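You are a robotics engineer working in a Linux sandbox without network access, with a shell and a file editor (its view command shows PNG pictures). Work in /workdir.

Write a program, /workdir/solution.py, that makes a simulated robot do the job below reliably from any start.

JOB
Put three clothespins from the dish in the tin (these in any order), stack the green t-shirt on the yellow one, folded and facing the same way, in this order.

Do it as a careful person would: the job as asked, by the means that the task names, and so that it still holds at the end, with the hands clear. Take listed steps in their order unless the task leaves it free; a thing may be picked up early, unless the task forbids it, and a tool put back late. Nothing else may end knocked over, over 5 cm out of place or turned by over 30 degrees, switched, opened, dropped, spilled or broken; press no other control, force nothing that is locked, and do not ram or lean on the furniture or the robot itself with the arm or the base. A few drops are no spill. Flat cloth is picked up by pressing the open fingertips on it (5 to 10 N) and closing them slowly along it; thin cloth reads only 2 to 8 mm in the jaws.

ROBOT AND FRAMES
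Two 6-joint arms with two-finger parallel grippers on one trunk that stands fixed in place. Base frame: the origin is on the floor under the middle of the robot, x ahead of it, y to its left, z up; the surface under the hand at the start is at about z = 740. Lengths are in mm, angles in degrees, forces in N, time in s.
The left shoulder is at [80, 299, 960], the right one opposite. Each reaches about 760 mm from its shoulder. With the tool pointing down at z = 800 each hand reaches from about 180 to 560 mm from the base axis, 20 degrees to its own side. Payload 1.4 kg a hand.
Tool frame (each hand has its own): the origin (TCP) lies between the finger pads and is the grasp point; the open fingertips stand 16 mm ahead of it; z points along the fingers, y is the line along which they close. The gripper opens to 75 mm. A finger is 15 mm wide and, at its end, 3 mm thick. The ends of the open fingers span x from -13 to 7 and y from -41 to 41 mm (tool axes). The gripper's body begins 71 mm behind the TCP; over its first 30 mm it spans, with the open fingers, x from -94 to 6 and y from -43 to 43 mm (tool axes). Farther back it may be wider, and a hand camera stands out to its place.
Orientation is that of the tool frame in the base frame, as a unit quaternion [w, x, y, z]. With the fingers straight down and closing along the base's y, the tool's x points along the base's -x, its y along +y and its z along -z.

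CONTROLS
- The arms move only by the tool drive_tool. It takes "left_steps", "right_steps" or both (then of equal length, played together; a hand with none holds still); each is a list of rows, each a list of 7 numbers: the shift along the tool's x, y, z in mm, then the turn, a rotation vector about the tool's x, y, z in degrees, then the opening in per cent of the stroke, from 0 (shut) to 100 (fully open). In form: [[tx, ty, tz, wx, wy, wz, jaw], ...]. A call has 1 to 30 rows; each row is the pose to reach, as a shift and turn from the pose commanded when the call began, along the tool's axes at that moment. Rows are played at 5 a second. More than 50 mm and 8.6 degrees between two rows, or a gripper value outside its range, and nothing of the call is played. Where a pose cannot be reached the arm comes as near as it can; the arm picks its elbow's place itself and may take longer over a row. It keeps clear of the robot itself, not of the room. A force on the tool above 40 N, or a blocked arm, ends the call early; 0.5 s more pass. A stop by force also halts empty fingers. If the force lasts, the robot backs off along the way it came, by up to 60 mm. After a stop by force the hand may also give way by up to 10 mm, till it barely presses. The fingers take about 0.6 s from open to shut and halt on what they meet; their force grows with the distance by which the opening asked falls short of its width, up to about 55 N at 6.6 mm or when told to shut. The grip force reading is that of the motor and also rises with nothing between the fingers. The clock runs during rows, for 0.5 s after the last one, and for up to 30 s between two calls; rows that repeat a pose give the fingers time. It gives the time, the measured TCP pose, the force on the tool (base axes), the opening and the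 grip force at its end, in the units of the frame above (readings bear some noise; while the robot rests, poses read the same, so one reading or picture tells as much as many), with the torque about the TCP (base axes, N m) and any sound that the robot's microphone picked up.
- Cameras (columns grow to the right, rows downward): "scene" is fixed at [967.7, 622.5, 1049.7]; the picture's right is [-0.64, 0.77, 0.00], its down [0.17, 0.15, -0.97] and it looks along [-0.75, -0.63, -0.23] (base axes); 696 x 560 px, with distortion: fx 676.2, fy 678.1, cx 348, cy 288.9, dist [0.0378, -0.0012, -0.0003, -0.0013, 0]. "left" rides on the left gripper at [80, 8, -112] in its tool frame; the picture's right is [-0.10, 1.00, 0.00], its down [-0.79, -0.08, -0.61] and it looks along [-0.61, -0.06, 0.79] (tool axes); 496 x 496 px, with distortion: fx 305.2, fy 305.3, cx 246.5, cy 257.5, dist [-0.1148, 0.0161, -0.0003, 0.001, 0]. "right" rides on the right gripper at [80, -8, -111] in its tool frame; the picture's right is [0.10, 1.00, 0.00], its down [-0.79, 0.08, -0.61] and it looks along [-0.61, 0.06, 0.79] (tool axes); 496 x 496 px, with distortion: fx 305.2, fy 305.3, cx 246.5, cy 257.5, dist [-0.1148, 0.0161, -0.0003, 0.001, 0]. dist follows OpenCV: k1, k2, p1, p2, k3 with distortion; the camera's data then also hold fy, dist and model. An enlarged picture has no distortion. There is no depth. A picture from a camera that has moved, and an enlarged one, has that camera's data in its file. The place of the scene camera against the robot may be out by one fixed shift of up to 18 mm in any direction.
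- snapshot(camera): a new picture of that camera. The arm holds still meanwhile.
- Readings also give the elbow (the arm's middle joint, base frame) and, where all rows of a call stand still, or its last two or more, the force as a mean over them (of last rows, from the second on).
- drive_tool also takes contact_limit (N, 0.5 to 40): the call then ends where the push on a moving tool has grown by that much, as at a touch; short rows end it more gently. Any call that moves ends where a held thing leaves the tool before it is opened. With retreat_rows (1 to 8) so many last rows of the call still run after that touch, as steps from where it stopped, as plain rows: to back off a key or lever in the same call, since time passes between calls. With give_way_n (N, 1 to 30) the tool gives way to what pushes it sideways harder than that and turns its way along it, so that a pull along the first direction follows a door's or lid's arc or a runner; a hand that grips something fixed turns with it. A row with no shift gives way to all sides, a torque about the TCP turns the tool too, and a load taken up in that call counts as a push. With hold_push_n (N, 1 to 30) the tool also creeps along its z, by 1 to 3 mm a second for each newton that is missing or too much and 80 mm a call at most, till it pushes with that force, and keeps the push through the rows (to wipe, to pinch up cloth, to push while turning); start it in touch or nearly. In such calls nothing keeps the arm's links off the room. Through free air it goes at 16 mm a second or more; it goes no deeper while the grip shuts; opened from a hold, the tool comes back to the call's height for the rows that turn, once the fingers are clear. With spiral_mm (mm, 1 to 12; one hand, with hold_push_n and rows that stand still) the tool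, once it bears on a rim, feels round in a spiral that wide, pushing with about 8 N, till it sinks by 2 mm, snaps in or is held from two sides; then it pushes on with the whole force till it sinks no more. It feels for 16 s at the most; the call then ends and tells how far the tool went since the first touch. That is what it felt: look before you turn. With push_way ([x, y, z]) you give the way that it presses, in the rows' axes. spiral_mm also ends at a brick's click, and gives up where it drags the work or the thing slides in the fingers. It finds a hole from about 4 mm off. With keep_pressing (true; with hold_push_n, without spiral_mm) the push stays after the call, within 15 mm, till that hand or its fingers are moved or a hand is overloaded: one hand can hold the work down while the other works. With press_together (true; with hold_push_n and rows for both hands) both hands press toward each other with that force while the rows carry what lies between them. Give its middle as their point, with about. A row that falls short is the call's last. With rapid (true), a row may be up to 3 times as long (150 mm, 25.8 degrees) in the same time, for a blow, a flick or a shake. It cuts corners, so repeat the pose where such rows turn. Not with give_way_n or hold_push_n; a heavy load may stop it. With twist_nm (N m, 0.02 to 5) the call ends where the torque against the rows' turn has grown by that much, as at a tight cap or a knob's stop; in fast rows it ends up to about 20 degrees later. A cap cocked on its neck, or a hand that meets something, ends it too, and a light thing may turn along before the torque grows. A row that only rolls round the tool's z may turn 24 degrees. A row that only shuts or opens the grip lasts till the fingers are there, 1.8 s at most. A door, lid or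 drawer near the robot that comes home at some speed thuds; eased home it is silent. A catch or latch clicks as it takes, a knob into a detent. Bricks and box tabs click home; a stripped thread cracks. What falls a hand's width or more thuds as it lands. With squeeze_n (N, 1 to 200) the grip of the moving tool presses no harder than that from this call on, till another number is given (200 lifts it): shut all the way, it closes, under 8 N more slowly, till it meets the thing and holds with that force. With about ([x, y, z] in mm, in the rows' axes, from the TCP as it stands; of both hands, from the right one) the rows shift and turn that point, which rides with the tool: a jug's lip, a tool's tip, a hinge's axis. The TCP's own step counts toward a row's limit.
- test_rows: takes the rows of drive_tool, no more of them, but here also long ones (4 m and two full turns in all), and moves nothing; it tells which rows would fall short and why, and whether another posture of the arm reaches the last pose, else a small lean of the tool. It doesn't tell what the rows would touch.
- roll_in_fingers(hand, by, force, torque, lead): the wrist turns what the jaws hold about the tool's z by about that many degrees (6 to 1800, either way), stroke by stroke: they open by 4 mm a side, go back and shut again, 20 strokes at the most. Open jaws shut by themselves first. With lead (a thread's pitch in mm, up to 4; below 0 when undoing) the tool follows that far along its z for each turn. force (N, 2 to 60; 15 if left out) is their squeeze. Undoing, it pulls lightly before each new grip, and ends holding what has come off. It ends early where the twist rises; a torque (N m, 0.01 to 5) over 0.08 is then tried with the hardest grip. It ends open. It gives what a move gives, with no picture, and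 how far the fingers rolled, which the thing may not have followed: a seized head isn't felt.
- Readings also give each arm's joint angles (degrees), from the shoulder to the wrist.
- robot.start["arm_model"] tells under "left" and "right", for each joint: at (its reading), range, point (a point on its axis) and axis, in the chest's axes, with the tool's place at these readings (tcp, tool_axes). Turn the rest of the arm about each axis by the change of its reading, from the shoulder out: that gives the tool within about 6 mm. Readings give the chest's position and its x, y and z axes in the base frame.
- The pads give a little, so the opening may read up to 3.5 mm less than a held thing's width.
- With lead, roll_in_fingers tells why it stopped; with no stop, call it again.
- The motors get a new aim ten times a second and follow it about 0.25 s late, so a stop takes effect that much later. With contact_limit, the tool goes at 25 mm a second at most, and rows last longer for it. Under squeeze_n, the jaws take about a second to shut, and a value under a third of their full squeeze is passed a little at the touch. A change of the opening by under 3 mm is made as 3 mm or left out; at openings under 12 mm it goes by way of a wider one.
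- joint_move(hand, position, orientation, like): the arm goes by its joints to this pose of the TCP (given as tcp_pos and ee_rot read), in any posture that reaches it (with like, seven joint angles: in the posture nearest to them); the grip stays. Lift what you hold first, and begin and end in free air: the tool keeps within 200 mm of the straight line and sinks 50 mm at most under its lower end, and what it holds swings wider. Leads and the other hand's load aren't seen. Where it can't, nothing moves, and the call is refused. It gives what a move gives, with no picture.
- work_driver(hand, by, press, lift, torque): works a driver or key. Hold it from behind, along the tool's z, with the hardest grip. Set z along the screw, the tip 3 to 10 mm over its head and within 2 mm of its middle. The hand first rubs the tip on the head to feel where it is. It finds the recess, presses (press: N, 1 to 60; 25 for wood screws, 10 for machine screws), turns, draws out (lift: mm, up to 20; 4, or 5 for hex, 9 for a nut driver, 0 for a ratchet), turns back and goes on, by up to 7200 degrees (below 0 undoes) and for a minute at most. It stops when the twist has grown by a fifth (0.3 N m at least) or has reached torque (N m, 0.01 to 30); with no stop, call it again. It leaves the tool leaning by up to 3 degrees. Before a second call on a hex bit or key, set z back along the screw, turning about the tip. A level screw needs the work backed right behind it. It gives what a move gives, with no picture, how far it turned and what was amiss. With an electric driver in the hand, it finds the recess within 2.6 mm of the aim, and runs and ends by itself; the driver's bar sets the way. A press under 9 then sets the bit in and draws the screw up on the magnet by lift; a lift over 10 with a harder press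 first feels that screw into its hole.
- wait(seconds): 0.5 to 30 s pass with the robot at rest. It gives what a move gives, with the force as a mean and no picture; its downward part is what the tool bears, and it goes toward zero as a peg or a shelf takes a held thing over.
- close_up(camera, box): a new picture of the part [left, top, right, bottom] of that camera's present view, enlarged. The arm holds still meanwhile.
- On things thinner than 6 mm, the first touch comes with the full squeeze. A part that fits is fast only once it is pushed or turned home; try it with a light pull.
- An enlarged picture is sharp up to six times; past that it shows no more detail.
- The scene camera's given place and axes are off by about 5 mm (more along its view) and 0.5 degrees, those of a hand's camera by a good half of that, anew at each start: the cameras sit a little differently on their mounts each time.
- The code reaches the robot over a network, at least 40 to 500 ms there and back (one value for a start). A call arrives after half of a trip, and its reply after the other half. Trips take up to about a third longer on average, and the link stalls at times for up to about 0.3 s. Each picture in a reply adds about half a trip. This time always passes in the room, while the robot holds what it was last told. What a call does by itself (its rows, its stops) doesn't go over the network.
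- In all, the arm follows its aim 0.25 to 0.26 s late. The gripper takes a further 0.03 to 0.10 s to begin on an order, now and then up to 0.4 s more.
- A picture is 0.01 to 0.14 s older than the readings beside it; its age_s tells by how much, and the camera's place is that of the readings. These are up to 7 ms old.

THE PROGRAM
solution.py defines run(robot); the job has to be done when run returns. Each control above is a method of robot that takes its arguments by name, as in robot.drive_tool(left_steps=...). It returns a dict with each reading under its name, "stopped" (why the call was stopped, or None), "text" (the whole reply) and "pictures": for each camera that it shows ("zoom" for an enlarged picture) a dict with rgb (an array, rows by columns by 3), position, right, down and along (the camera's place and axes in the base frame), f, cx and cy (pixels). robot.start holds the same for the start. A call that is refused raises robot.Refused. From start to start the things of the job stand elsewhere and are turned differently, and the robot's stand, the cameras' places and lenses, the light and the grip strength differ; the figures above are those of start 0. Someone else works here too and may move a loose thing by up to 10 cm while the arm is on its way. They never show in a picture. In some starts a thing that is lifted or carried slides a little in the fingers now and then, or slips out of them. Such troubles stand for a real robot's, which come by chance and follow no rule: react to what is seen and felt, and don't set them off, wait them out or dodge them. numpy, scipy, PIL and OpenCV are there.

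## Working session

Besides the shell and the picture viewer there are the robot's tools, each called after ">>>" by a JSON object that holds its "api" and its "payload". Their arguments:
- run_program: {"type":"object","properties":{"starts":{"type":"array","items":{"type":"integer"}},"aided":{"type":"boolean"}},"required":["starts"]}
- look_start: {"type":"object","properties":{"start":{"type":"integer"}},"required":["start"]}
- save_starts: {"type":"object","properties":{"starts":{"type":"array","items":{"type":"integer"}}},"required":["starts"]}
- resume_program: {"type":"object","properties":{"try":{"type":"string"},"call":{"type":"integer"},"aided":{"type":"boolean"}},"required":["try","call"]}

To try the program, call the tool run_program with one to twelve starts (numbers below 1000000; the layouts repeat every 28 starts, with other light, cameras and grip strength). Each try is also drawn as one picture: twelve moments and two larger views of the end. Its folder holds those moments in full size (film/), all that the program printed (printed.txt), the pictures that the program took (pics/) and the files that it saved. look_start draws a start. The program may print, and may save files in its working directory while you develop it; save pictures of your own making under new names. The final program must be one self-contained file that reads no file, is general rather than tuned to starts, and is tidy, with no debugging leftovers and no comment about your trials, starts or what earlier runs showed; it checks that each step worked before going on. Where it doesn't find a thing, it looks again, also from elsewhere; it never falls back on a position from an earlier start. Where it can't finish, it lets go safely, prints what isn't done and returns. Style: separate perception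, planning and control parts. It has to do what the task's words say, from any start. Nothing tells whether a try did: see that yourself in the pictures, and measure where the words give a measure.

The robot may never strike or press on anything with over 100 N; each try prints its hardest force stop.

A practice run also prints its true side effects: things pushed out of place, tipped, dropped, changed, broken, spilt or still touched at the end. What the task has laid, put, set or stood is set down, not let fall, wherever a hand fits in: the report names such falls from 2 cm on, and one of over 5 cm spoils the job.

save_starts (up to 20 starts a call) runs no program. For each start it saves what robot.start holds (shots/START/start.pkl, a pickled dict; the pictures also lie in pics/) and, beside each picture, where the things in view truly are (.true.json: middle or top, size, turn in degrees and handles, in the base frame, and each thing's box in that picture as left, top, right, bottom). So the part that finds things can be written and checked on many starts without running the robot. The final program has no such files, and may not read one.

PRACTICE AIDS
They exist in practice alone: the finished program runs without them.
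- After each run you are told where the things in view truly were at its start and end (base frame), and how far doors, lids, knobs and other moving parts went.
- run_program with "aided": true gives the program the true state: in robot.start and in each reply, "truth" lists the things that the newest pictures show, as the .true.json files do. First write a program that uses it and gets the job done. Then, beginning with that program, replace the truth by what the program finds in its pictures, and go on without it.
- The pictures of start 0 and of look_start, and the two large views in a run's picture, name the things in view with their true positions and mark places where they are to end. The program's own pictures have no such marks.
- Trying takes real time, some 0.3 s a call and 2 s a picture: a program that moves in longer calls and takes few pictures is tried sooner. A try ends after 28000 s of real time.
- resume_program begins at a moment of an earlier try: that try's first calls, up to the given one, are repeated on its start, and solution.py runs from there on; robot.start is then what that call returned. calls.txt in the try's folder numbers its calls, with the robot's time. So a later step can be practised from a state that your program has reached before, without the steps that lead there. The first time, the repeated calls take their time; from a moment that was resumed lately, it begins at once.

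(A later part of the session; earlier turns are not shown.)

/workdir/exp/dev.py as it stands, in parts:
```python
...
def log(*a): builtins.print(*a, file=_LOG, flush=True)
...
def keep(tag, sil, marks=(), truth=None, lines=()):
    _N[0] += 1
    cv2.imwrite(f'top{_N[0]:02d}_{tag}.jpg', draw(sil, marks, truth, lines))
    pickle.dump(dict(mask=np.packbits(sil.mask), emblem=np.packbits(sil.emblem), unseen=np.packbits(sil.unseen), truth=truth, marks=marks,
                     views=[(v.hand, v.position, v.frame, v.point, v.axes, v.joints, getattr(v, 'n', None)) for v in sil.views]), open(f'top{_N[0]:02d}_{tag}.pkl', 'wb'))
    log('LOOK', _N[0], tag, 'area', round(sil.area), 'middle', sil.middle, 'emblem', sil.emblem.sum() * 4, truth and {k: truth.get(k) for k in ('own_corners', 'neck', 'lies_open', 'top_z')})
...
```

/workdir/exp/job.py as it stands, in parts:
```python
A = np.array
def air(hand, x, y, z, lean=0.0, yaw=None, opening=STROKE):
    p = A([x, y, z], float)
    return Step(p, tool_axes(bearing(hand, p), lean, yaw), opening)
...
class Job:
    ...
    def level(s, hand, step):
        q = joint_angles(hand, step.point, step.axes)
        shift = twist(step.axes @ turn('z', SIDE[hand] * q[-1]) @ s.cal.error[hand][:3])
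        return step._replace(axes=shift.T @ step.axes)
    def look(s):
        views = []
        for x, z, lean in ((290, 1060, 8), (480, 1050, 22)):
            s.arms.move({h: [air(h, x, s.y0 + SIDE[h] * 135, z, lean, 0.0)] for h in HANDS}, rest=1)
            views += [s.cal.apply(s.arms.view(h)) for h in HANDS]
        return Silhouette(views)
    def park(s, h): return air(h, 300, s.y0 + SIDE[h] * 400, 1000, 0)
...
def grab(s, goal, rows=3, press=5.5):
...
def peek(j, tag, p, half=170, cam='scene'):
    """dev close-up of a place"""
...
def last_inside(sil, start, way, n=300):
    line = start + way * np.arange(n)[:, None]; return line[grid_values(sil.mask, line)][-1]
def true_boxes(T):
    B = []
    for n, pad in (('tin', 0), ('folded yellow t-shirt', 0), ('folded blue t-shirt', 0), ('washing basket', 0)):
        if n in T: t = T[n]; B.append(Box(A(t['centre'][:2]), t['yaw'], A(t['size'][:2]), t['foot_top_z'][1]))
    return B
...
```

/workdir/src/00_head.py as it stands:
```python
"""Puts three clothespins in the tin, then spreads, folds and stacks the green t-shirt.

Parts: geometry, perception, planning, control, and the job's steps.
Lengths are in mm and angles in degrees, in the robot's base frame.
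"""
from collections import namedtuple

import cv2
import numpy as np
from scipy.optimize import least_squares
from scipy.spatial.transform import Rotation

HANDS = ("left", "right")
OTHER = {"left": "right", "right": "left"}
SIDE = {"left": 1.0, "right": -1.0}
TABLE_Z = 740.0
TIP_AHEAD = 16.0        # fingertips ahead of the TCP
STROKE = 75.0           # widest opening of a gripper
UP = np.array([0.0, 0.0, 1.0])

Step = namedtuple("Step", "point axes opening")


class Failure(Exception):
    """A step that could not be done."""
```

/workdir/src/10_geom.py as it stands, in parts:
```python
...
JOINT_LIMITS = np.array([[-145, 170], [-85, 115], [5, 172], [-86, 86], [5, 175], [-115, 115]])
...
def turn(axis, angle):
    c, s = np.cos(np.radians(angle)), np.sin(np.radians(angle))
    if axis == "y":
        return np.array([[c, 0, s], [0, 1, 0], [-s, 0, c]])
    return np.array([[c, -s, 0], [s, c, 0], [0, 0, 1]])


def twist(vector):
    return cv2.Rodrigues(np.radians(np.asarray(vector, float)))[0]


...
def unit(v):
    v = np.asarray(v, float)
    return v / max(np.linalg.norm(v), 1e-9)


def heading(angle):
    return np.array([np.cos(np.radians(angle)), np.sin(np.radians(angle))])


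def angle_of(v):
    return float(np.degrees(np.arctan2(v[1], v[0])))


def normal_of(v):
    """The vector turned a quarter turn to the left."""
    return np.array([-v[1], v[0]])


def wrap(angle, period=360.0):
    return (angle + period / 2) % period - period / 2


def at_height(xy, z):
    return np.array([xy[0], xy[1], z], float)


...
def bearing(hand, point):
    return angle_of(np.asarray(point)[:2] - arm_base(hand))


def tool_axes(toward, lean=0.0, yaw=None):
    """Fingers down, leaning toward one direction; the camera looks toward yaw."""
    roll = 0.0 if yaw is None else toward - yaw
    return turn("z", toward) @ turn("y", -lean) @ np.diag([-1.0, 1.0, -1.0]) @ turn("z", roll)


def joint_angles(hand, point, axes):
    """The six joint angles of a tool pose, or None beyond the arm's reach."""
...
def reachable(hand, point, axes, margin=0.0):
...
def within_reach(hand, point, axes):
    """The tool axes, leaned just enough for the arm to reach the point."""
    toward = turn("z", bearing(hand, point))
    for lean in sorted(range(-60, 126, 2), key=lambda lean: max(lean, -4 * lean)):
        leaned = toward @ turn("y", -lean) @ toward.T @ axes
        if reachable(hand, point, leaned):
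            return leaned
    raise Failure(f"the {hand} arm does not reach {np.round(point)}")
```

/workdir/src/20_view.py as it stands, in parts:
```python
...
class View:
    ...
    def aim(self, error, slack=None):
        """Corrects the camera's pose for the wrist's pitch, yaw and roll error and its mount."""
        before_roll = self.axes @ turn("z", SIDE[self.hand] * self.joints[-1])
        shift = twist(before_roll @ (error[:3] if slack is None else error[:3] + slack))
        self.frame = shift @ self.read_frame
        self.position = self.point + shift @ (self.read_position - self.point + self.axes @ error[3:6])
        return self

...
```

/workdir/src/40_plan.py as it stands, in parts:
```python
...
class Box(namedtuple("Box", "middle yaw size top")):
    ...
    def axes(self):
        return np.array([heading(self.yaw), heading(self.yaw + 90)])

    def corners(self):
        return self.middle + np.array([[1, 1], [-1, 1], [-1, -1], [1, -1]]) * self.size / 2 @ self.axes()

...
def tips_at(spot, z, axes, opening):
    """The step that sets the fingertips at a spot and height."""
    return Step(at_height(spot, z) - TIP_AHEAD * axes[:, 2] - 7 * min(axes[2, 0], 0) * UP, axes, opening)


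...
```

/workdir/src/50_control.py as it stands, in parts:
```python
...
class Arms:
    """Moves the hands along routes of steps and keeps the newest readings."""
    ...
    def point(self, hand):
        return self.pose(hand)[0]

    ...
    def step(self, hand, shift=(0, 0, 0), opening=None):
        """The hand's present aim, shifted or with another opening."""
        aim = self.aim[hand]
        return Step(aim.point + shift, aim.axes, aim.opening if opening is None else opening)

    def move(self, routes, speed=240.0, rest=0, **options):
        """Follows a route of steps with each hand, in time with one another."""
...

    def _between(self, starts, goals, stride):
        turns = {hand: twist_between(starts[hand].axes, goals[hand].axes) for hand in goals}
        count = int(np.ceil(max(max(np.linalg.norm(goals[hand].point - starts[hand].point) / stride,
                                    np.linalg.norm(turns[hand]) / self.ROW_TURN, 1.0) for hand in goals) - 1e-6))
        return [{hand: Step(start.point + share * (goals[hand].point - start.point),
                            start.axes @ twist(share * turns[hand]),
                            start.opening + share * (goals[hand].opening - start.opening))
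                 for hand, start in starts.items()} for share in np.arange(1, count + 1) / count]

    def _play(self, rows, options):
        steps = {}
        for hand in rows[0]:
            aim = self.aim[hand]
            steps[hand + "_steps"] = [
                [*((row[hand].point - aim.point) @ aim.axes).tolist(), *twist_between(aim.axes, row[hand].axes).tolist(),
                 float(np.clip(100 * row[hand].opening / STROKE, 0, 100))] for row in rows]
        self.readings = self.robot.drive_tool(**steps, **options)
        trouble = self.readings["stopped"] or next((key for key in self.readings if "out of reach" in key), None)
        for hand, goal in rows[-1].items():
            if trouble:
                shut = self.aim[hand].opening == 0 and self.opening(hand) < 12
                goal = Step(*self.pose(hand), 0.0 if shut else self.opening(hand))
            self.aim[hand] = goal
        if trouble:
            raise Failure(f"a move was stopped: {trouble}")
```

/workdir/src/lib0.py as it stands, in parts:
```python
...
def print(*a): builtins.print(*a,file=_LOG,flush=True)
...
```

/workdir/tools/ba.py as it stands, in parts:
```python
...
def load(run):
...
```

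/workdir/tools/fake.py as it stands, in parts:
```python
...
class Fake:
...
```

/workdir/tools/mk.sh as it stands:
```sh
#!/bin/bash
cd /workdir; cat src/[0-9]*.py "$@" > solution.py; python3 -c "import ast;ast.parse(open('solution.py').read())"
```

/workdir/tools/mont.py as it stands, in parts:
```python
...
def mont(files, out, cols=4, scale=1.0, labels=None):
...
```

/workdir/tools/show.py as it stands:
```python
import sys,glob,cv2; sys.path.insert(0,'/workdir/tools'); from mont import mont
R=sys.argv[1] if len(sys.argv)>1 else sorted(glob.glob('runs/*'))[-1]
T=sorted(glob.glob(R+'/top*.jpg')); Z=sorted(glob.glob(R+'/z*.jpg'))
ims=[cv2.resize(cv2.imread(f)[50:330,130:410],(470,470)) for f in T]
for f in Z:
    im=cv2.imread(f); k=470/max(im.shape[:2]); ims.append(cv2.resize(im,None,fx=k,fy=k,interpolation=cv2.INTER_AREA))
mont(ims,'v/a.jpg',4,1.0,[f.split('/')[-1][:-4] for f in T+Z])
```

View /workdir/v/a.jpg

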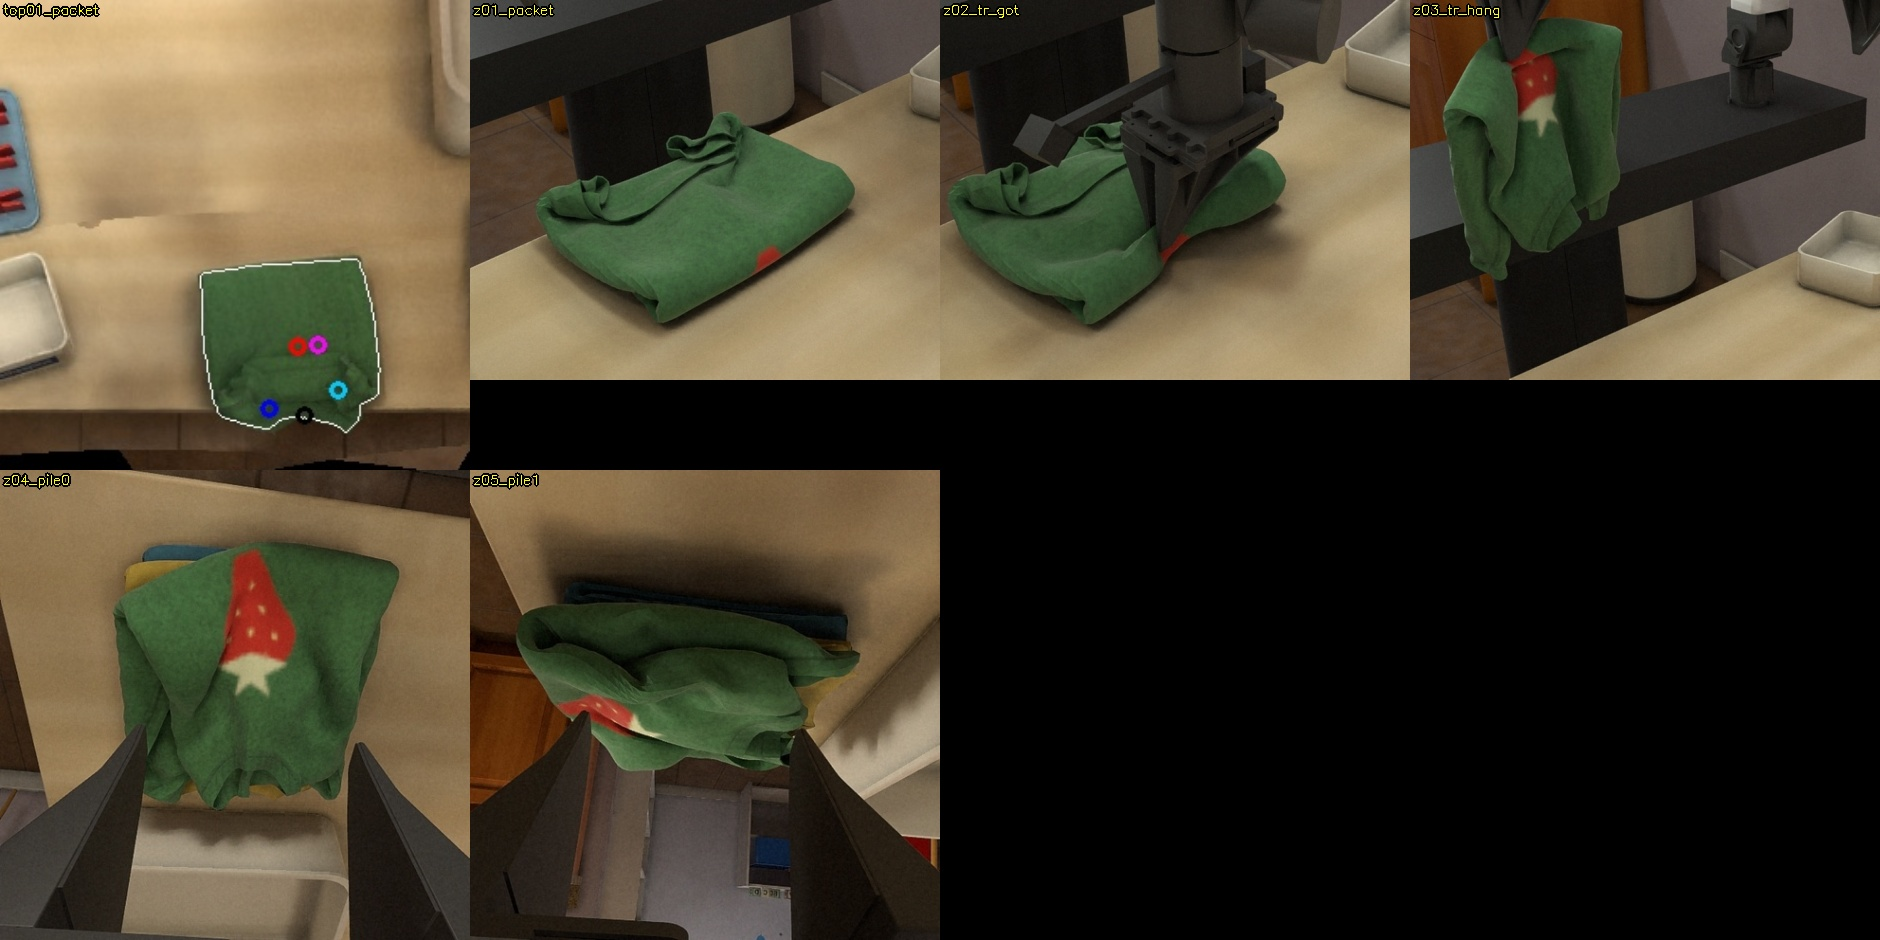

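```bash
cd /workdir; cat > tools/lay.py <<'EOF'
import json,glob,numpy as np
def truth(n):
    T={}
    for f in glob.glob(f'shots/{n}/pics/*.true.json'):
        d=json.load(open(f)); d=d if isinstance(d,list) else d.get('things',d)
        for t in d: T[t['name']]=t
    return T
if __name__=='__main__':
  for n in range(28):
    T=truth(n); y=T['folded yellow t-shirt']; c=np.array(y['centre'][:2]); a=np.radians(y['yaw']+90); u=np.array([np.cos(a),np.sin(a)]); v=np.array([-u[1],u[0]])
    fl=c+u*115+v*80; nl=c-u*105+v*80; b=T.get('washing basket'); t=T['tin']; d=T['dish']
    print(n,'pile',c,y['yaw']+90,'far-left %.0f near-left %.0f'%(np.linalg.norm(fl-[60,300]),np.linalg.norm(nl-[60,300])),'basket',b and (b['centre'][:2],b['yaw']),'tin',t['centre'][:2],t['yaw'],'dish',d['centre'][:2],d['yaw'],'green',T['green t-shirt']['centre'][:2])
EOF
python3 tools/lay.py
```

```text
Traceback (most recent call last):
  File "/workdir/tools/lay.py", line 10, in <module>
    T=truth(n); y=T['folded yellow t-shirt']; c=np.array(y['centre'][:2]); a=np.radians(y['yaw']+90); u=np.array([np.cos(a),np.sin(a)]); v=np.array([-u[1],u[0]])
                  ~^^^^^^^^^^^^^^^^^^^^^^^^^
KeyError: 'folded yellow t-shirt'
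```

```bash
cd /workdir; sed -i "s/T=truth(n); y=T\['folded yellow t-shirt'\];/T=truth(n); y=T.get('folded yellow t-shirt') or T.get('folded blue t-shirt')\n    if not y: print(n, list(T)); continue\n    pass;/" tools/lay.py; sed -i "s/t=T\['tin'\]; d=T\['dish'\]/z=dict(centre=[0,0],yaw=0); t=T.get('tin',z); d=T.get('dish',z)/" tools/lay.py; python3 tools/lay.py
```

```text
0 ['clothespin', 'wash tin', 'green t-shirt', 'tin', 'dish']
1 pile [ 429. -352.] 5.0 far-left 737 near-left 636 basket None tin [368.0, 233.0] -76.0 dish [563.0, 245.0] -111.0 green [487.0, -29.0]
2 pile [ 442. -362.] 0.0 far-left 765 near-left 645 basket None tin [376.0, 273.0] -86.0 dish [562.0, 254.0] -110.0 green [493.0, -11.0]
3 ['clothespin', 'wash tin', 'green t-shirt', 'tin', 'dish']
4 ['clothespin', 'wash tin', 'green t-shirt', 'tin']
5 ['clothespin', 'wash tin', 'green t-shirt', 'tin', 'dish']
6 pile [ 433. -295.] 1.0 far-left 707 near-left 582 basket None tin [389.0, 347.0] -91.0 dish [571.0, 338.0] -95.0 green [490.0, 93.0]
7 pile [ 433. -295.] 1.0 far-left 707 near-left 582 basket None tin [381.0, 329.0] -95.0 dish [564.0, 384.0] -76.0 green [490.0, 67.0]
8 ['clothespin', 'wash tin', 'green t-shirt', 'tin', 'dish']
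9 pile [ 433. -295.] 1.0 far-left 707 near-left 582 basket ([728.0, -280.0], -80.0) tin [380.0, 391.0] -90.0 dish [559.0, 331.0] -118.0 green [490.0, 93.0]
10 pile [ 444. -311.] 9.0 far-left 707 near-left 610 basket None tin [390.0, 404.0] -93.0 dish [566.0, 397.0] -104.0 green [490.0, 93.0]
11 pile [ 430. -270.] 4.0 far-left 680 near-left 561 basket None tin [380.0, 370.0] -90.0 dish [543.0, 373.0] -93.0 green [490.0, 93.0]
12 pile [ 376. -269.] 1.0 far-left 649 near-left 534 basket None tin [322.0, 383.0] -69.0 dish [511.0, 393.0] -71.0 green [437.0, 121.0]
13 ['clothespin', 'wash tin', 'green t-shirt', 'tin', 'dish']
14 ['clothespin', 'wash tin', 'green t-shirt', 'tin', 'dish']
15 ['clothespin', 'wash tin', 'green t-shirt', 'tin', 'dish']
16 ['clothespin', 'wash tin', 'green t-shirt', 'tin']
17 pile [ 430. -394.] 0.0 far-left 782 near-left 669 basket None tin [387.0, 285.0] -89.0 dish [0, 0] 0 green [487.0, -29.0]
18 pile [ 433. -295.] 1.0 far-left 707 near-left 582 basket None tin [371.0, 334.0] -78.0 dish [561.0, 374.0] -81.0 green [490.0, 93.0]
19 pile [ 444. -356.] -5.0 far-left 774 near-left 635 basket None tin [379.0, 233.0] -94.0 dish [0, 0] 0 green [487.0, -29.0]
20 ['clothespin', 'wash tin', 'green t-shirt', 'tin', 'dish']
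21 ['clothespin', 'wash tin', 'green t-shirt', 'tin', 'dish']
22 pile [ 433. -395.] 1.0 far-left 783 near-left 672 basket None tin [374.0, 305.0] -91.0 dish [0, 0] 0 green [487.0, -29.0]
23 pile [ 400. -287.] 0.0 far-left 681 near-left 559 basket None tin [323.0, 449.0] -93.0 dish [517.0, 381.0] -91.0 green [440.0, 143.0]
24 ['clothespin', 'wash tin', 'green t-shirt', 'tin', 'dish']
25 pile [ 429. -360.] 1.0 far-left 753 near-left 638 basket None tin [384.0, 299.0] -90.0 dish [545.0, 252.0] -97.0 green [487.0, -29.0]
26 ['clothespin', 'wash tin', 'green t-shirt', 'tin', 'dish']
27 pile [ 449. -362.] -14.0 far-left 803 near-left 637 basket None tin [377.0, 235.0] -79.0 dish [564.0, 241.0] -93.0 green [487.0, -29.0]
```

```bash
cd /workdir; ls runs/016_start20 runs/016_start20/film; python3 - <<'EOF'
import cv2
a=cv2.imread('runs/016_start20/z03_tr_hang.jpg'); b=cv2.imread('runs/016_start20/z04_pile0.jpg'); c=cv2.imread('runs/016_start20/z05_pile1.jpg')
print(a.shape,b.shape,c.shape)
import sys; sys.path.insert(0,'tools'); from mont import mont
mont([a,b,c],'v/a.jpg',3,1.0,['a','b','c'])
EOF
```

```text
runs/016_start20:
calls.txt
film
film.png
log.pkl
log.txt
pics
printed.txt
solution.py
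top01_packet.jpg
top01_packet.pkl
z01_packet.jpg
z02_tr_got.jpg
z03_tr_hang.jpg
z04_pile0.jpg
z05_pile1.jpg

runs/016_start20/film:
00_291s.png
01_291s.png
02_309s.png
03_309s.png
04_309s.png
05_327s.png
06_327s.png
07_345s.png
08_345s.png
09_345s.png
10_348s.png
11_348s.png
(562, 696, 3) (496, 496, 3) (496, 496, 3)
```

View /workdir/runs/016_start20/film.png

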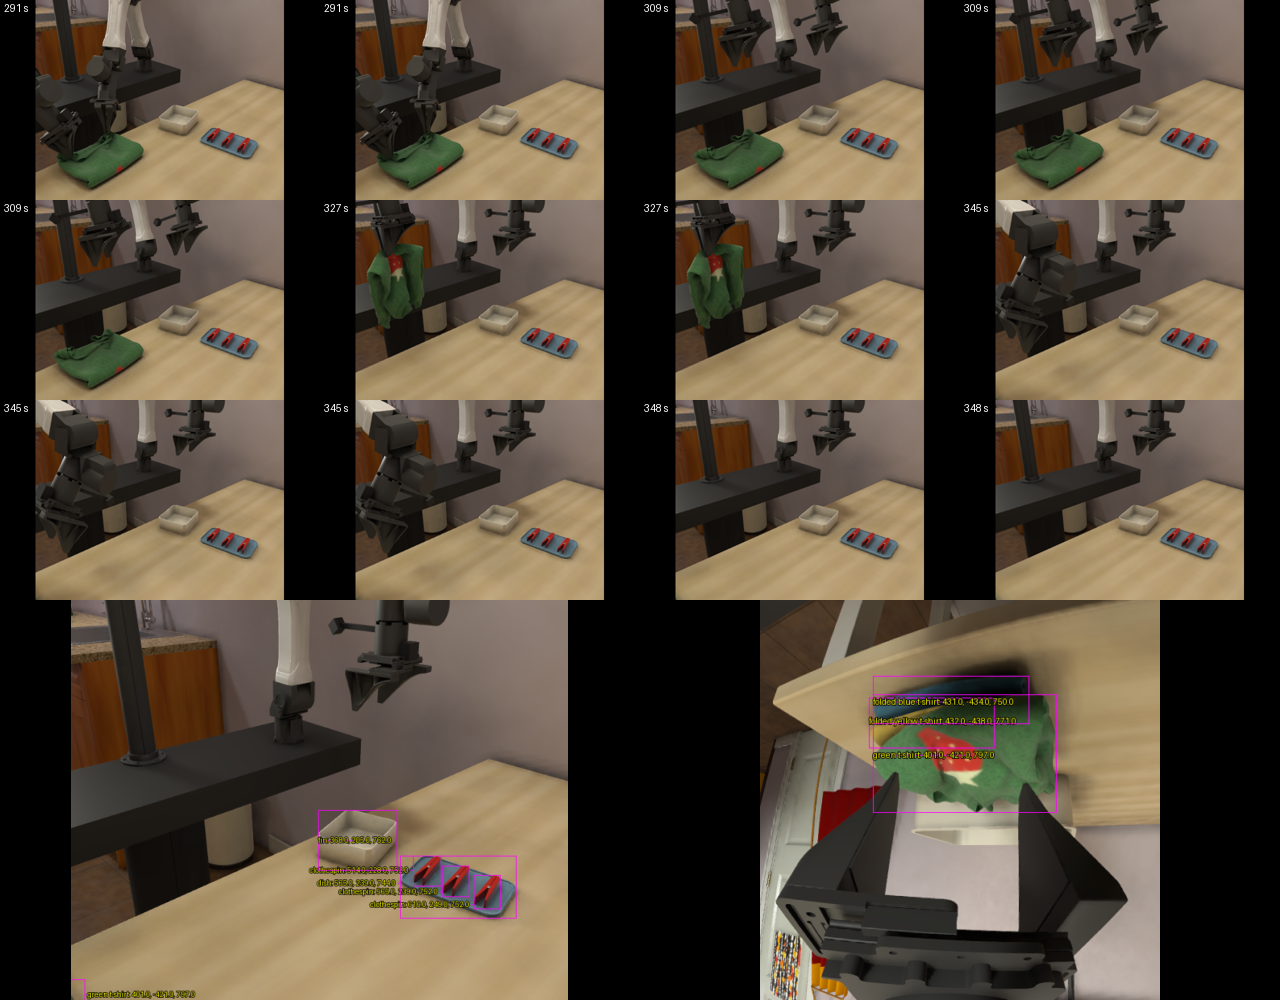

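```bash
cd /workdir; grep -n "" runs/016_start20/calls.txt | sed -n 186,215p | tr '\n' ';'
cat >> exp/job.py <<'EOF'
def tipstep(p, z, axes, opening=0.0): return Step(at_height(p, z) - TIP_AHEAD * axes[:, 2], axes, opening)
def push_pile(j, pile, u, shift):
    a = j.arms; h = 'right'; v = normal_of(u); w = v * np.sign(shift @ v)
    ax = tool_axes(angle_of(-w), -10); p = pile - w * (95 + 7)
    S = lambda q, z: j.level(h, tipstep(q, z, ax, STROKE))
    a.move({h: [S(p - w * 30, 900), S(p - w * 30, 790)]})
    a.move({h: [S(p - w * 30, 748), S(p - w * 5, 748), S(p + shift, 748)]}, speed=70, rest=1)
    a.move({h: [S(p + shift - w * 25, 750), S(p + shift - w * 30, 900)]})
def transfer2(j, corners, u, pile, yaw, length=229, tag='tr'):
    a = j.arms; v = normal_of(u); top = TABLE_Z + 42; f = heading(yaw); g = normal_of(f)
    P = {h: corners[h] - u * 12 - v * SIDE[h] * 20 for h in HANDS}; d = np.linalg.norm(P['left'] - P['right']); c = (P['left'] + P['right']) / 2
    ax = lambda h, y, lean: tool_axes(y - SIDE[h] * 90, lean)
    grab(j, {h: tips_at(P[h], TABLE_Z, ax(h, angle_of(u), 28), 50) for h in HANDS})
    peek(j, tag + '_got', at_height(c, 760))
    def go(W, **kw): a.move({h: [tipstep(q + normal_of(heading(y)) * SIDE[h] * d / 2, z, ax(h, y, 28)) for q, z, y in W] for h in HANDS}, **kw)
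    y0 = angle_of(u); go([(c - u * 35, 830, y0), (c - u * 100, 930, y0), (c - u * 140, 1000, y0), (c - u * 120, 1040, y0)], speed=150)
    peek(j, tag + '_hang', at_height(c - u * 120, 910), 220)
    n = pile - f * (length / 2 - 8)
    go([(n + f * 205, 1040, yaw), (n + f * 205, top + length - 5, yaw), (n + f * 175, top + length - 45, yaw), (n + f * 90, top + 110, yaw), (n + f * 25, top + 42, yaw), (n, top + 14, yaw)], speed=120)
    w = at_height(-f, 0)
    a.move({h: [a.step(h, w * 3, 30), a.step(h, w * 6 + UP * 5, 40), a.step(h, w * 8 + UP * 40 - a.aim[h].axes[:, 2] * 20, 40), a.step(h, w * 8 + UP * 120 - a.aim[h].axes[:, 2] * 80, 60)] for h in HANDS})
    a.move({'left': [j.park('left')]})
def pile_views(j, pile):
    a = j.arms
    for k, (dx, dy, z, lean, yaw) in enumerate([(-70, 0, 1000, 0, 0), (-20, 190, 900, 35, -90)]):
        a.move({'right': [air('right', pile[0] + dx, pile[1] + dy, z, 0)._replace(axes=tool_axes(yaw, lean))]}, rest=1)
        peek(j, f'pile{k}', at_height(pile, 790), 190, 'right')
EOF
cat > exp/e8.py <<'EOF'
def go(robot):
    j = Job(robot); a = j.arms; tr = lambda: robot.truth.get('green t-shirt'); j.scene = robot.snapshot(camera='scene')['pictures']['scene']
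    u = heading(5); v = normal_of(u); B = true_boxes(robot.truth)
    Y = lambda: robot.truth['folded yellow t-shirt']; home = A(Y()['centre'][:2])
    push_pile(j, home, heading(Y()['yaw'] + 90), A([0, 110.]))
    sil = j.look(); keep('packet', sil, [], tr()); log('name', Y(), robot.truth['folded blue t-shirt']); pile = A(Y()['centre'][:2])
    edge = last_inside(sil, sil.middle, u); C = {h: last_inside(sil, edge - u * 25, v * SIDE[h]) + u * 25 for h in HANDS}
    transfer2(j, C, u, pile, Y()['yaw'] + 90)
    pile_views(j, pile); log(tr())
    push_pile(j, pile, heading(Y()['yaw'] + 90), home - pile)
    pile_views(j, home); log(tr())
EOF
tools/mk.sh exp/dev.py exp/job.py exp/e8.py
```

```text
186:186 291.3 s drive_tool;187:187 291.4 s close_up;188:188 292.7 s drive_tool;189:189 295.5 s drive_tool;190:190 295.6 s snapshot;191:191 295.9 s snapshot;192:192 297.8 s drive_tool;193:193 297.9 s snapshot;194:194 298.1 s snapshot;195:195 299.8 s drive_tool;196:196 299.9 s snapshot;197:197 300.1 s snapshot;198:198 302.6 s drive_tool;199:199 302.7 s snapshot;200:200 302.9 s snapshot;201:201 305.6 s drive_tool;202:202 305.8 s snapshot;203:203 306.0 s snapshot;204:204 308.7 s snapshot;205:205 310.9 s drive_tool;206:206 311.0 s snapshot;207:207 311.2 s snapshot;208:208 313.0 s drive_tool;209:209 313.1 s snapshot;210:210 313.3 s snapshot;211:211 314.6 s close_up;212:212 316.8 s drive_tool;213:213 320.2 s drive_tool;214:214 321.4 s drive_tool;215:215 323.2 s drive_tool;
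```

>>> {"api": "resume_program", "payload": {"try": "016_start20", "call": 209, "aided": true}}

```text
start 20: the program ran to its end; ended at 326 s after 15 calls; force stops 0; side effects: none; picture: runs/017_start20/film.png
truly, at the start (base frame, mm): clothespin middle [514.0, 228.0, 752.0], turned -79.0 degrees; wash tin top [366.0, 199.0, 744.0], turned -73.0 degrees; clothespin middle [616.0, 249.0, 752.0], turned -79.0 degrees; clothespin middle [565.0, 239.0, 752.0], turned -79.0 degrees; green t-shirt middle [490.0, -83.0, 775.0], its own corners (two of the hem, then the upper outer ends) [[483.0, -127.0, 741.0], [463.0, -77.0, 742.0], [481.0, 32.0, 741.0], [548.0, -123.0, 741.0]], the middle of its top edge [491.0, -54.0, 796.0], 18% lying open; tin middle [366.0, 199.0, 762.0], turned -73.0 degrees; dish middle [565.0, 239.0, 744.0], turned -79.0 degrees
truly, at the end (base frame, mm): clothespin middle [514.0, 228.0, 752.0], turned -79.0 degrees; wash tin top [368.0, 205.0, 744.0], turned -73.0 degrees; clothespin middle [616.0, 249.0, 752.0], turned -79.0 degrees; clothespin middle [565.0, 239.0, 752.0], turned -79.0 degrees; green t-shirt middle [353.0, -122.0, 754.0], its own corners (two of the hem, then the upper outer ends) [[272.0, -101.0, 778.0], [294.0, -184.0, 775.0], [346.0, -135.0, 764.0], [348.0, -160.0, 748.0]], the middle of its top edge [265.0, -143.0, 729.0], 25% lying open; tin middle [368.0, 205.0, 762.0], turned -73.0 degrees; dish middle [565.0, 239.0, 744.0], turned -79.0 degrees
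OKE))
                     ~~~~~~~^^^^^^^^^^^^^^^^^^^^^^^^^^^^^^
  File "solution.py", line 691, in level
    shift = twist(step.axes @ turn('z', SIDE[hand] * q[-1]) @ s.cal.error[hand][:3])
                                                     ~^^^^
TypeError: 'NoneType' object is not subscriptable
```

```bash
cd /workdir; python3 tools/show.py; tail -32 runs/017_start20/log.txt | cut -c1-420
```

```text
#3 t=315.5 real=5 rows=6 L [ 302.1  171.6 1057.4] w75.0 F[-1.7  0.8 -1.7] R [ 300.8 -169.7 1059.7] w75.0 F[3.  1.5 3.3] 
#6 t=317.5 real=9 rows=5 L [362.1 332.2 979. ] w75.0 F[-2.4  0.1 -0.7] R [ 341.8 -329.  1000.3] w75.0 F[ 0.8 -1.   0.3] 
#9 t=320.3 real=14 rows=9 L [400.3 201.8 929.4] w75.0 F[3.6 0.1 1. ] R [ 380.2 -199.   949.2] w75.0 F[ 2.3 -0.3  1. ] 
#12 t=323.4 real=21 rows=10 L [302.4 282.3 998.7] w75.0 F[ 1.7 -1.   0.9] R [ 299.7  -59.5 1038.9] w75.0 F[1.1 0.5 1.3] 
cal {'left': array([-0.7,  0.2, -3.7, -2.2,  1.3, -1.6]), 'right': array([ 0.3,  1.8, -0.9,  0.2, -2.6,  0.1])} [ 270.1 1107.8    0. ] 0.29117156434593117
lane (-333.0, 133.0)
Traceback (most recent call last):
  File "solution.py", line 667, in run
    try: go(rec)
         ~~^^^^^
  File "solution.py", line 893, in go
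    push_pile(j, home, heading(Y()['yaw'] + 90), A([0, 110.]))
    ~~~~~~~~~^^^^^^^^^^^^^^^^^^^^^^^^^^^^^^^^^^^^^^^^^^^^^^^^^
  File "solution.py", line 867, in push_pile
    a.move({h: [S(p - w * 30, 900), S(p - w * 30, 790)]})
                ~^^^^^^^^^^^^^^^^^
  File "solution.py", line 866, in <lambda>
    S = lambda q, z: j.level(h, tipstep(q, z, ax, STROKE))
                     ~~~~~~~^^^^^^^^^^^^^^^^^^^^^^^^^^^^^^
  File "solution.py", line 691, in level
    shift = twist(step.axes @ turn('z', SIDE[hand] * q[-1]) @ s.cal.error[hand][:3])
                                                     ~^^^^
TypeError: 'NoneType' object is not subscriptable
Traceback (most recent call last):
  File "/workdir/tools/show.py", line 7, in <module>
    mont(ims,'v/a.jpg',4,1.0,[f.split('/')[-1][:-4] for f in T+Z])
    ~~~~^^^^^^^^^^^^^^^^^^^^^^^^^^^^^^^^^^^^^^^^^^^^^^^^^^^^^^^^^^
  File "/workdir/tools/mont.py", line 4, in mont
    h=max(i.shape[0] for i in ims); w=max(i.shape[1] for i in ims)
ValueError: max() iterable argument is empty
```

View /workdir/v/a.jpg

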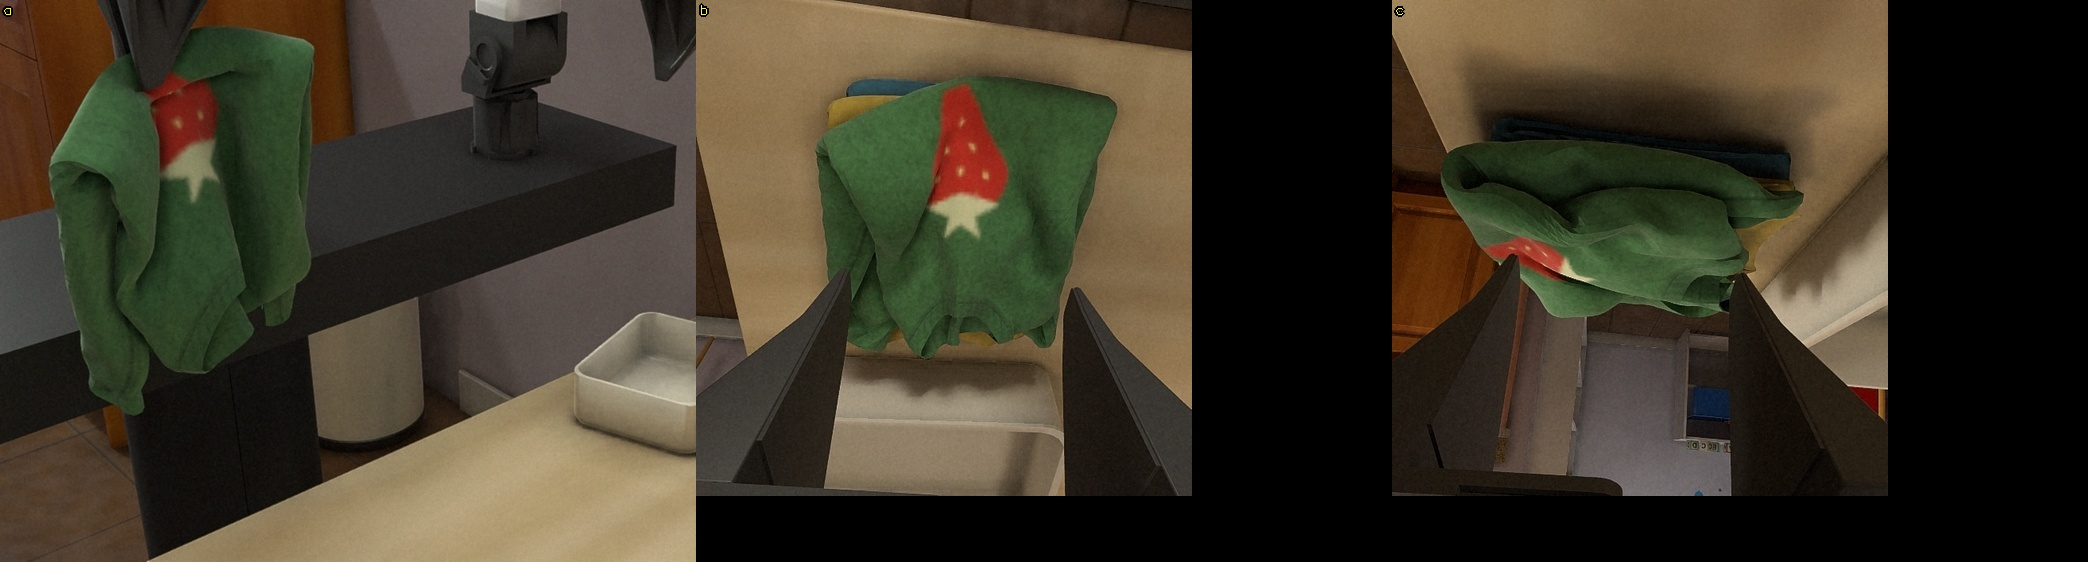

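```bash
cd /workdir; cat tools/fake.py; cat tools/mont.py; python3 - <<'EOF'
exec(open('src/00_head.py').read()); exec(open('src/10_geom.py').read())
np.set_printoptions(precision=0,suppress=True)
for p in ([430,-570,764],[430,-630,764],[450,-630,900],[430,-440,764]):
  for lean in (-10,0,10):
    for rad in (0,10,20):
      b=turn('z',bearing('right',p)); ax=b@turn('y',-rad)@b.T@tool_axes(-90,lean)
      print(p,lean,rad,joint_angles('right',np.array(p,float),ax))
EOF
```

```text
"""kinematic dry run of solution.py's moves: checks reach and row limits"""
import sys,pickle,numpy as np,os
from scipy.spatial.transform import Rotation as Rot
os.makedirs('/tmp/f',exist_ok=True); src=open('/workdir/solution.py').read(); st=pickle.load(open('/workdir/shots/1/start.pkl','rb')); os.chdir('/tmp/f'); exec(src)
class Fake:
    class Refused(Exception): pass
    def __init__(s):
        s.start=st; s.r=dict(st); s.t=0; s.P={h:(np.array(st[h+'_tcp_pos'],float),Rot.from_quat(np.roll(st[h+'_ee_rot'],-1)).as_matrix()) for h in HANDS}
    def drive_tool(s,**kw):
        r=dict(s.r)
        for h in HANDS:
            rows=kw.get(h+'_steps')
            if rows is None: continue
            assert 1<=len(rows)<=30; p,R=s.P[h]; a,B=np.zeros(3),np.eye(3); q0=None
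            for w in rows:
                b,C=np.array(w[:3]),twist(w[3:6]); k=3 if kw.get('rapid') else 1
                assert np.linalg.norm(b-a)<=50*k and np.linalg.norm(twist_between(B,C))<=8.6*k; a,B=b,C
                if not reachable(h,p+R@a,R@B,-1): print('edge',h,p+R@a,joint_angles(h,p+R@a,R@B))
            s.P[h]=(p+R@a,R@B); r[h+'_tcp_pos']=list(p+R@a); r[h+'_ee_rot']=list(np.roll(Rot.from_matrix(R@B).as_quat(),1)); r[h+'_grip_width']=max(4,w[6]*.75); n=len(rows)
        s.t+=n/5+.8; r['time_s']=round(s.t,1); r['stopped']=None; s.r=r; return r
import sys, cv2, numpy as np
def mont(files, out, cols=4, scale=1.0, labels=None):
    ims=[cv2.imread(f) if isinstance(f,str) else f for f in files]
    h=max(i.shape[0] for i in ims); w=max(i.shape[1] for i in ims)
    h2,w2=int(h*scale),int(w*scale)
    rows=(len(ims)+cols-1)//cols
    M=np.zeros((rows*h2,cols*w2,3),np.uint8)
    for k,im in enumerate(ims):
        im=cv2.resize(im,(int(im.shape[1]*scale),int(im.shape[0]*scale)),interpolation=cv2.INTER_AREA)
        if im.ndim==2: im=cv2.cvtColor(im,cv2.COLOR_GRAY2BGR)
        lab=labels[k] if labels else (files[k][-28:] if isinstance(files[k],str) else str(k))
        cv2.putText(im,str(lab),(3,14),0,0.45,(0,0,0),3);cv2.putText(im,str(lab),(3,14),0,0.45,(0,255,255),1)
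        M[(k//cols)*h2:(k//cols)*h2+im.shape[0],(k%cols)*w2:(k%cols)*w2+im.shape[1]]=im
    cv2.imwrite(out,M)
if __name__=='__main__':
    mont(sys.argv[4:],sys.argv[1],int(sys.argv[2]),float(sys.argv[3]))
[430, -570, 764] -10 0 [-43.  70.  48.  70.  83.  47.]
[430, -570, 764] -10 10 [-43.  57.  71.  49.  81.  46.]
[430, -570, 764] -10 20 [-44.  49.  87.  31.  80.  46.]
[430, -570, 764] 0 0 [-40.  60.  64.  56.  90.  50.]
[430, -570, 764] 0 10 [-41.  50.  83.  37.  89.  49.]
[430, -570, 764] 0 20 [-41.  43.  98.  19.  88.  49.]
[430, -570, 764] 10 0 [-38.  53.  76.  44.  98.  52.]
[430, -570, 764] 10 10 [-38.  45.  93.  26.  98.  52.]
[430, -570, 764] 10 20 [-38.  40. 106.   8.  97.  52.]
[430, -630, 764] -10 0 None
[430, -630, 764] -10 10 [-48.  70.  45.  62.  82.  42.]
[430, -630, 764] -10 20 [-48.  58.  70.  40.  81.  42.]
[430, -630, 764] 0 0 None
[430, -630, 764] 0 10 [-46.  60.  65.  46.  89.  45.]
[430, -630, 764] 0 20 [-46.  51.  83.  26.  89.  44.]
[430, -630, 764] 10 0 [-43.  63.  57.  53.  97.  47.]
[430, -630, 764] 10 10 [-43.  53.  78.  32.  97.  47.]
[430, -630, 764] 10 20 [-43.  46.  94.  13.  97.  47.]
[450, -630, 900] -10 0 None
[450, -630, 900] -10 10 None
[450, -630, 900] -10 20 [-47.  55.  43.  69.  81.  43.]
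[450, -630, 900] 0 0 None
[450, -630, 900] 0 10 None
[450, -630, 900] 0 20 [-44.  44.  62.  53.  89.  46.]
[450, -630, 900] 10 0 None
[450, -630, 900] 10 10 [-42.  48.  54.  61.  97.  48.]
[450, -630, 900] 10 20 [-42.  37.  76.  40.  97.  48.]
[430, -440, 764] -10 0 [-30.  50.  87.  48.  81.  60.]
[430, -440, 764] -10 10 [-30.  42. 101.  32.  80.  59.]
[430, -440, 764] -10 20 [-31.  37. 113.  16.  78.  59.]
[430, -440, 764] 0 0 [-26.  45.  94.  42.  90.  64.]
[430, -440, 764] 0 10 [-27.  38. 107.  25.  89.  63.]
[430, -440, 764] 0 20 [-27.  33. 119.   8.  88.  63.]
[430, -440, 764] 10 0 [-23.  41.  99.  36.  99.  67.]
[430, -440, 764] 10 10 [-23.  34. 112.  19.  99.  67.]
[430, -440, 764] 10 20 [-23.  30. 124.   2.  98.  67.]
```

```bash
cd /workdir; python3 - <<'EOF'
s=open('exp/job.py').read()
s=s.replace('''    ax = tool_axes(angle_of(-w), -10); p = pile - w * (95 + 7)
    S = lambda q, z: j.level(h, tipstep(q, z, ax, STROKE))
    a.move({h: [S(p - w * 30, 900), S(p - w * 30, 790)]})''','''    p = pile - w * (95 + 7)
    lean = next(l for l in range(-8, 40, 2) if all(reachable(h, *tipstep(q, z, tool_axes(angle_of(-w), l))[:2], 3) for q in (p - w * 30, p + shift) for z in (748, 790)))
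    ax = tool_axes(angle_of(-w), lean); log('push lean', lean)
    S = lambda q, z: j.level(h, tipstep(q, z, ax, STROKE)) if z < 800 else tipstep(q, z, ax, STROKE)
    a.move({h: [S(p - w * 30, 900), S(p - w * 30, 790)]})''')
open('exp/job.py','w').write(s)
EOF
tools/mk.sh exp/dev.py exp/job.py exp/e8.py
cat > /tmp/d.py <<'EOF'
exec(open('/workdir/tools/fake.py').read())
class J(Job):
    def __init__(s): s.r=Fake(); s.arms=Arms(s.r); s.y0=-100; s.cal=type('C',(),dict(error={h:np.zeros(6) for h in HANDS}))
j=J(); peek=lambda *a,**k:None; log=print
u=heading(5)
j.arms.move({h: [air(h, 480, j.y0 + SIDE[h] * 135, 1050, 22, 0.0)] for h in HANDS})
push_pile(j,A([432,-438.]),heading(2),A([0,110.]))
transfer2(j,{'left':A([440,-20.]),'right':A([455,-210.])},u,A([432,-328.]),2)
pile_views(j,A([432,-328.]))
push_pile(j,A([432,-328.]),heading(2),A([0,-110.]))
EOF
python3 /tmp/d.py
```

```text
push lean -8Traceback (most recent call last):
  File "/tmp/d.py", line 8, in <module>
    transfer2(j,{'left':A([440,-20.]),'right':A([455,-210.])},u,A([432,-328.]),2)
    ~~~~~~~~~^^^^^^^^^^^^^^^^^^^^^^^^^^^^^^^^^^^^^^^^^^^^^^^^^^^^^^^^^^^^^^^^^^^^
  File "<string>", line 876, in transfer2
  File "<string>", line 761, in grab
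  File "<string>", line 576, in move
  File "<string>", line 584, in _settled
  File "<string>", line 135, in within_reach
Failure: the right arm does not reach [ 438. -378.  907.]
```

```bash
cd /workdir; python3 - <<'EOF'
s=open('src/50_control.py').read()
old=s[s.index("    def _between"):s.index("    def _play")]
new='''    def _between(self, starts, goals, stride):
        turns = {hand: tilt_and_roll(hand, starts[hand], goals[hand]) for hand in goals}
        count = int(np.ceil(max(max(np.linalg.norm(goals[hand].point - starts[hand].point) / stride,
                                    np.linalg.norm(turns[hand]) / self.ROW_TURN, 1.0) for hand in goals) - 1e-6))
        return [{hand: Step(start.point + share * (goals[hand].point - start.point),
                            start.axes @ twist(share * turns[hand] * [1, 1, 0]) @ turn("z", share * turns[hand][2]),
                            start.opening + share * (goals[hand].opening - start.opening))
                 for hand, start in starts.items()} for share in np.arange(1, count + 1) / count]

'''
s=s.replace(old,new); open('src/50_control.py','w').write(s)
s=open('src/10_geom.py').read()
s=s.rstrip()+'''


def tilt_and_roll(hand, start, goal):
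    """The tilt about x and y, then the roll, from one step to another, the way round that the wrist can go."""
    local = start.axes.T @ goal.axes
    tilt = unit(np.cross(UP, local[:, 2])) * np.degrees(np.arccos(np.clip(local[2, 2], -1, 1)))
    roll = angle_of((twist(tilt).T @ local)[:, 0])
    joints = [joint_angles(hand, step.point, step.axes) for step in (start, goal)]
    if all(q is not None for q in joints):
        by_wrist = SIDE[hand] * (joints[0][-1] - joints[1][-1])
        roll = by_wrist + wrap(roll - by_wrist)
    return tilt + roll * UP


'''
open('src/10_geom.py','w').write(s)
EOF
tools/mk.sh exp/dev.py exp/job.py exp/e8.py; python3 /tmp/d.py
```

```text
push lean -8
pinch gap {'left': array([ 0., -0.,  0.]), 'right': array([ 0., -0., -0.])}
GOT {'left': 4.0, 'right': 4.0}Traceback (most recent call last):
  File "/tmp/d.py", line 8, in <module>
    transfer2(j,{'left':A([440,-20.]),'right':A([455,-210.])},u,A([432,-328.]),2)
    ~~~~~~~~~^^^^^^^^^^^^^^^^^^^^^^^^^^^^^^^^^^^^^^^^^^^^^^^^^^^^^^^^^^^^^^^^^^^^
  File "<string>", line 894, in transfer2
  File "<string>", line 890, in go
  File "<string>", line 586, in move
  File "<string>", line 596, in _settled
  File "<string>", line 135, in within_reach
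Failure: the right arm does not reach [ 353. -414.  838.]
```

```bash
cd /workdir; python3 - <<'EOF'
s=open('src/10_geom.py').read()
s=s.replace('''    """The tool axes, leaned just enough for the arm to reach the point."""''','''    """The tool axes, leaned and rolled just enough for the arm to reach the point."""''')
s=s.replace('''        if reachable(hand, point, leaned):
            return leaned
''','''        q = joint_angles(hand, point, leaned)
        if q is not None:
            excess = q[-1] - np.clip(q[-1], *(JOINT_LIMITS[-1] + [1, -1]))
            leaned = leaned @ turn("z", SIDE[hand] * excess)
            if reachable(hand, point, leaned):
                return leaned
''')
open('src/10_geom.py','w').write(s)
EOF
tools/mk.sh exp/dev.py exp/job.py exp/e8.py; python3 /tmp/d.py
```

```text
push lean -8
pinch gap {'left': array([ 0., -0.,  0.]), 'right': array([ 0., -0., -0.])}
GOT {'left': 4.0, 'right': 4.0}
push lean -8
```

>>> {"api": "resume_program", "payload": {"try": "016_start20", "call": 209, "aided": true}}

```text
start 20: the program ran to its end; ended at 390 s after 48 calls; force stops 0; side effects: none; picture: runs/018_start20/film.png
truly, at the start (base frame, mm): clothespin middle [514.0, 228.0, 752.0], turned -79.0 degrees; wash tin top [366.0, 199.0, 744.0], turned -73.0 degrees; clothespin middle [616.0, 249.0, 752.0], turned -79.0 degrees; clothespin middle [565.0, 239.0, 752.0], turned -79.0 degrees; green t-shirt middle [490.0, -83.0, 775.0], its own corners (two of the hem, then the upper outer ends) [[483.0, -127.0, 741.0], [463.0, -77.0, 742.0], [481.0, 32.0, 741.0], [548.0, -123.0, 741.0]], the middle of its top edge [491.0, -54.0, 796.0], 18% lying open; tin middle [366.0, 199.0, 762.0], turned -73.0 degrees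; dish middle [565.0, 239.0, 744.0], turned -79.0 degrees
truly, at the end (base frame, mm): clothespin middle [514.0, 228.0, 752.0], turned -79.0 degrees; clothespin middle [616.0, 249.0, 752.0], turned -79.0 degrees; clothespin middle [565.0, 239.0, 752.0], turned -79.0 degrees; green t-shirt middle [396.0, -429.0, 794.0], its own corners (two of the hem, then the upper outer ends) [[498.0, -336.0, 778.0], [496.0, -542.0, 764.0], [419.0, -457.0, 787.0], [429.0, -452.0, 802.0]], the middle of its top edge [499.0, -422.0, 784.0], 30% lying open; folded yellow t-shirt middle [430.0, -433.0, 771.0], turned -87.0 degrees; folded blue t-shirt middle [432.0, -428.0, 750.0], turned -88.0 degrees; tin middle [368.0, 205.0, 762.0], turned -73.0 degrees; dish middle [565.0, 239.0, 744.0], turned -79.0 degrees; washing basket middle [715.0, -454.0, 790.0], turned -87.0 degrees
```

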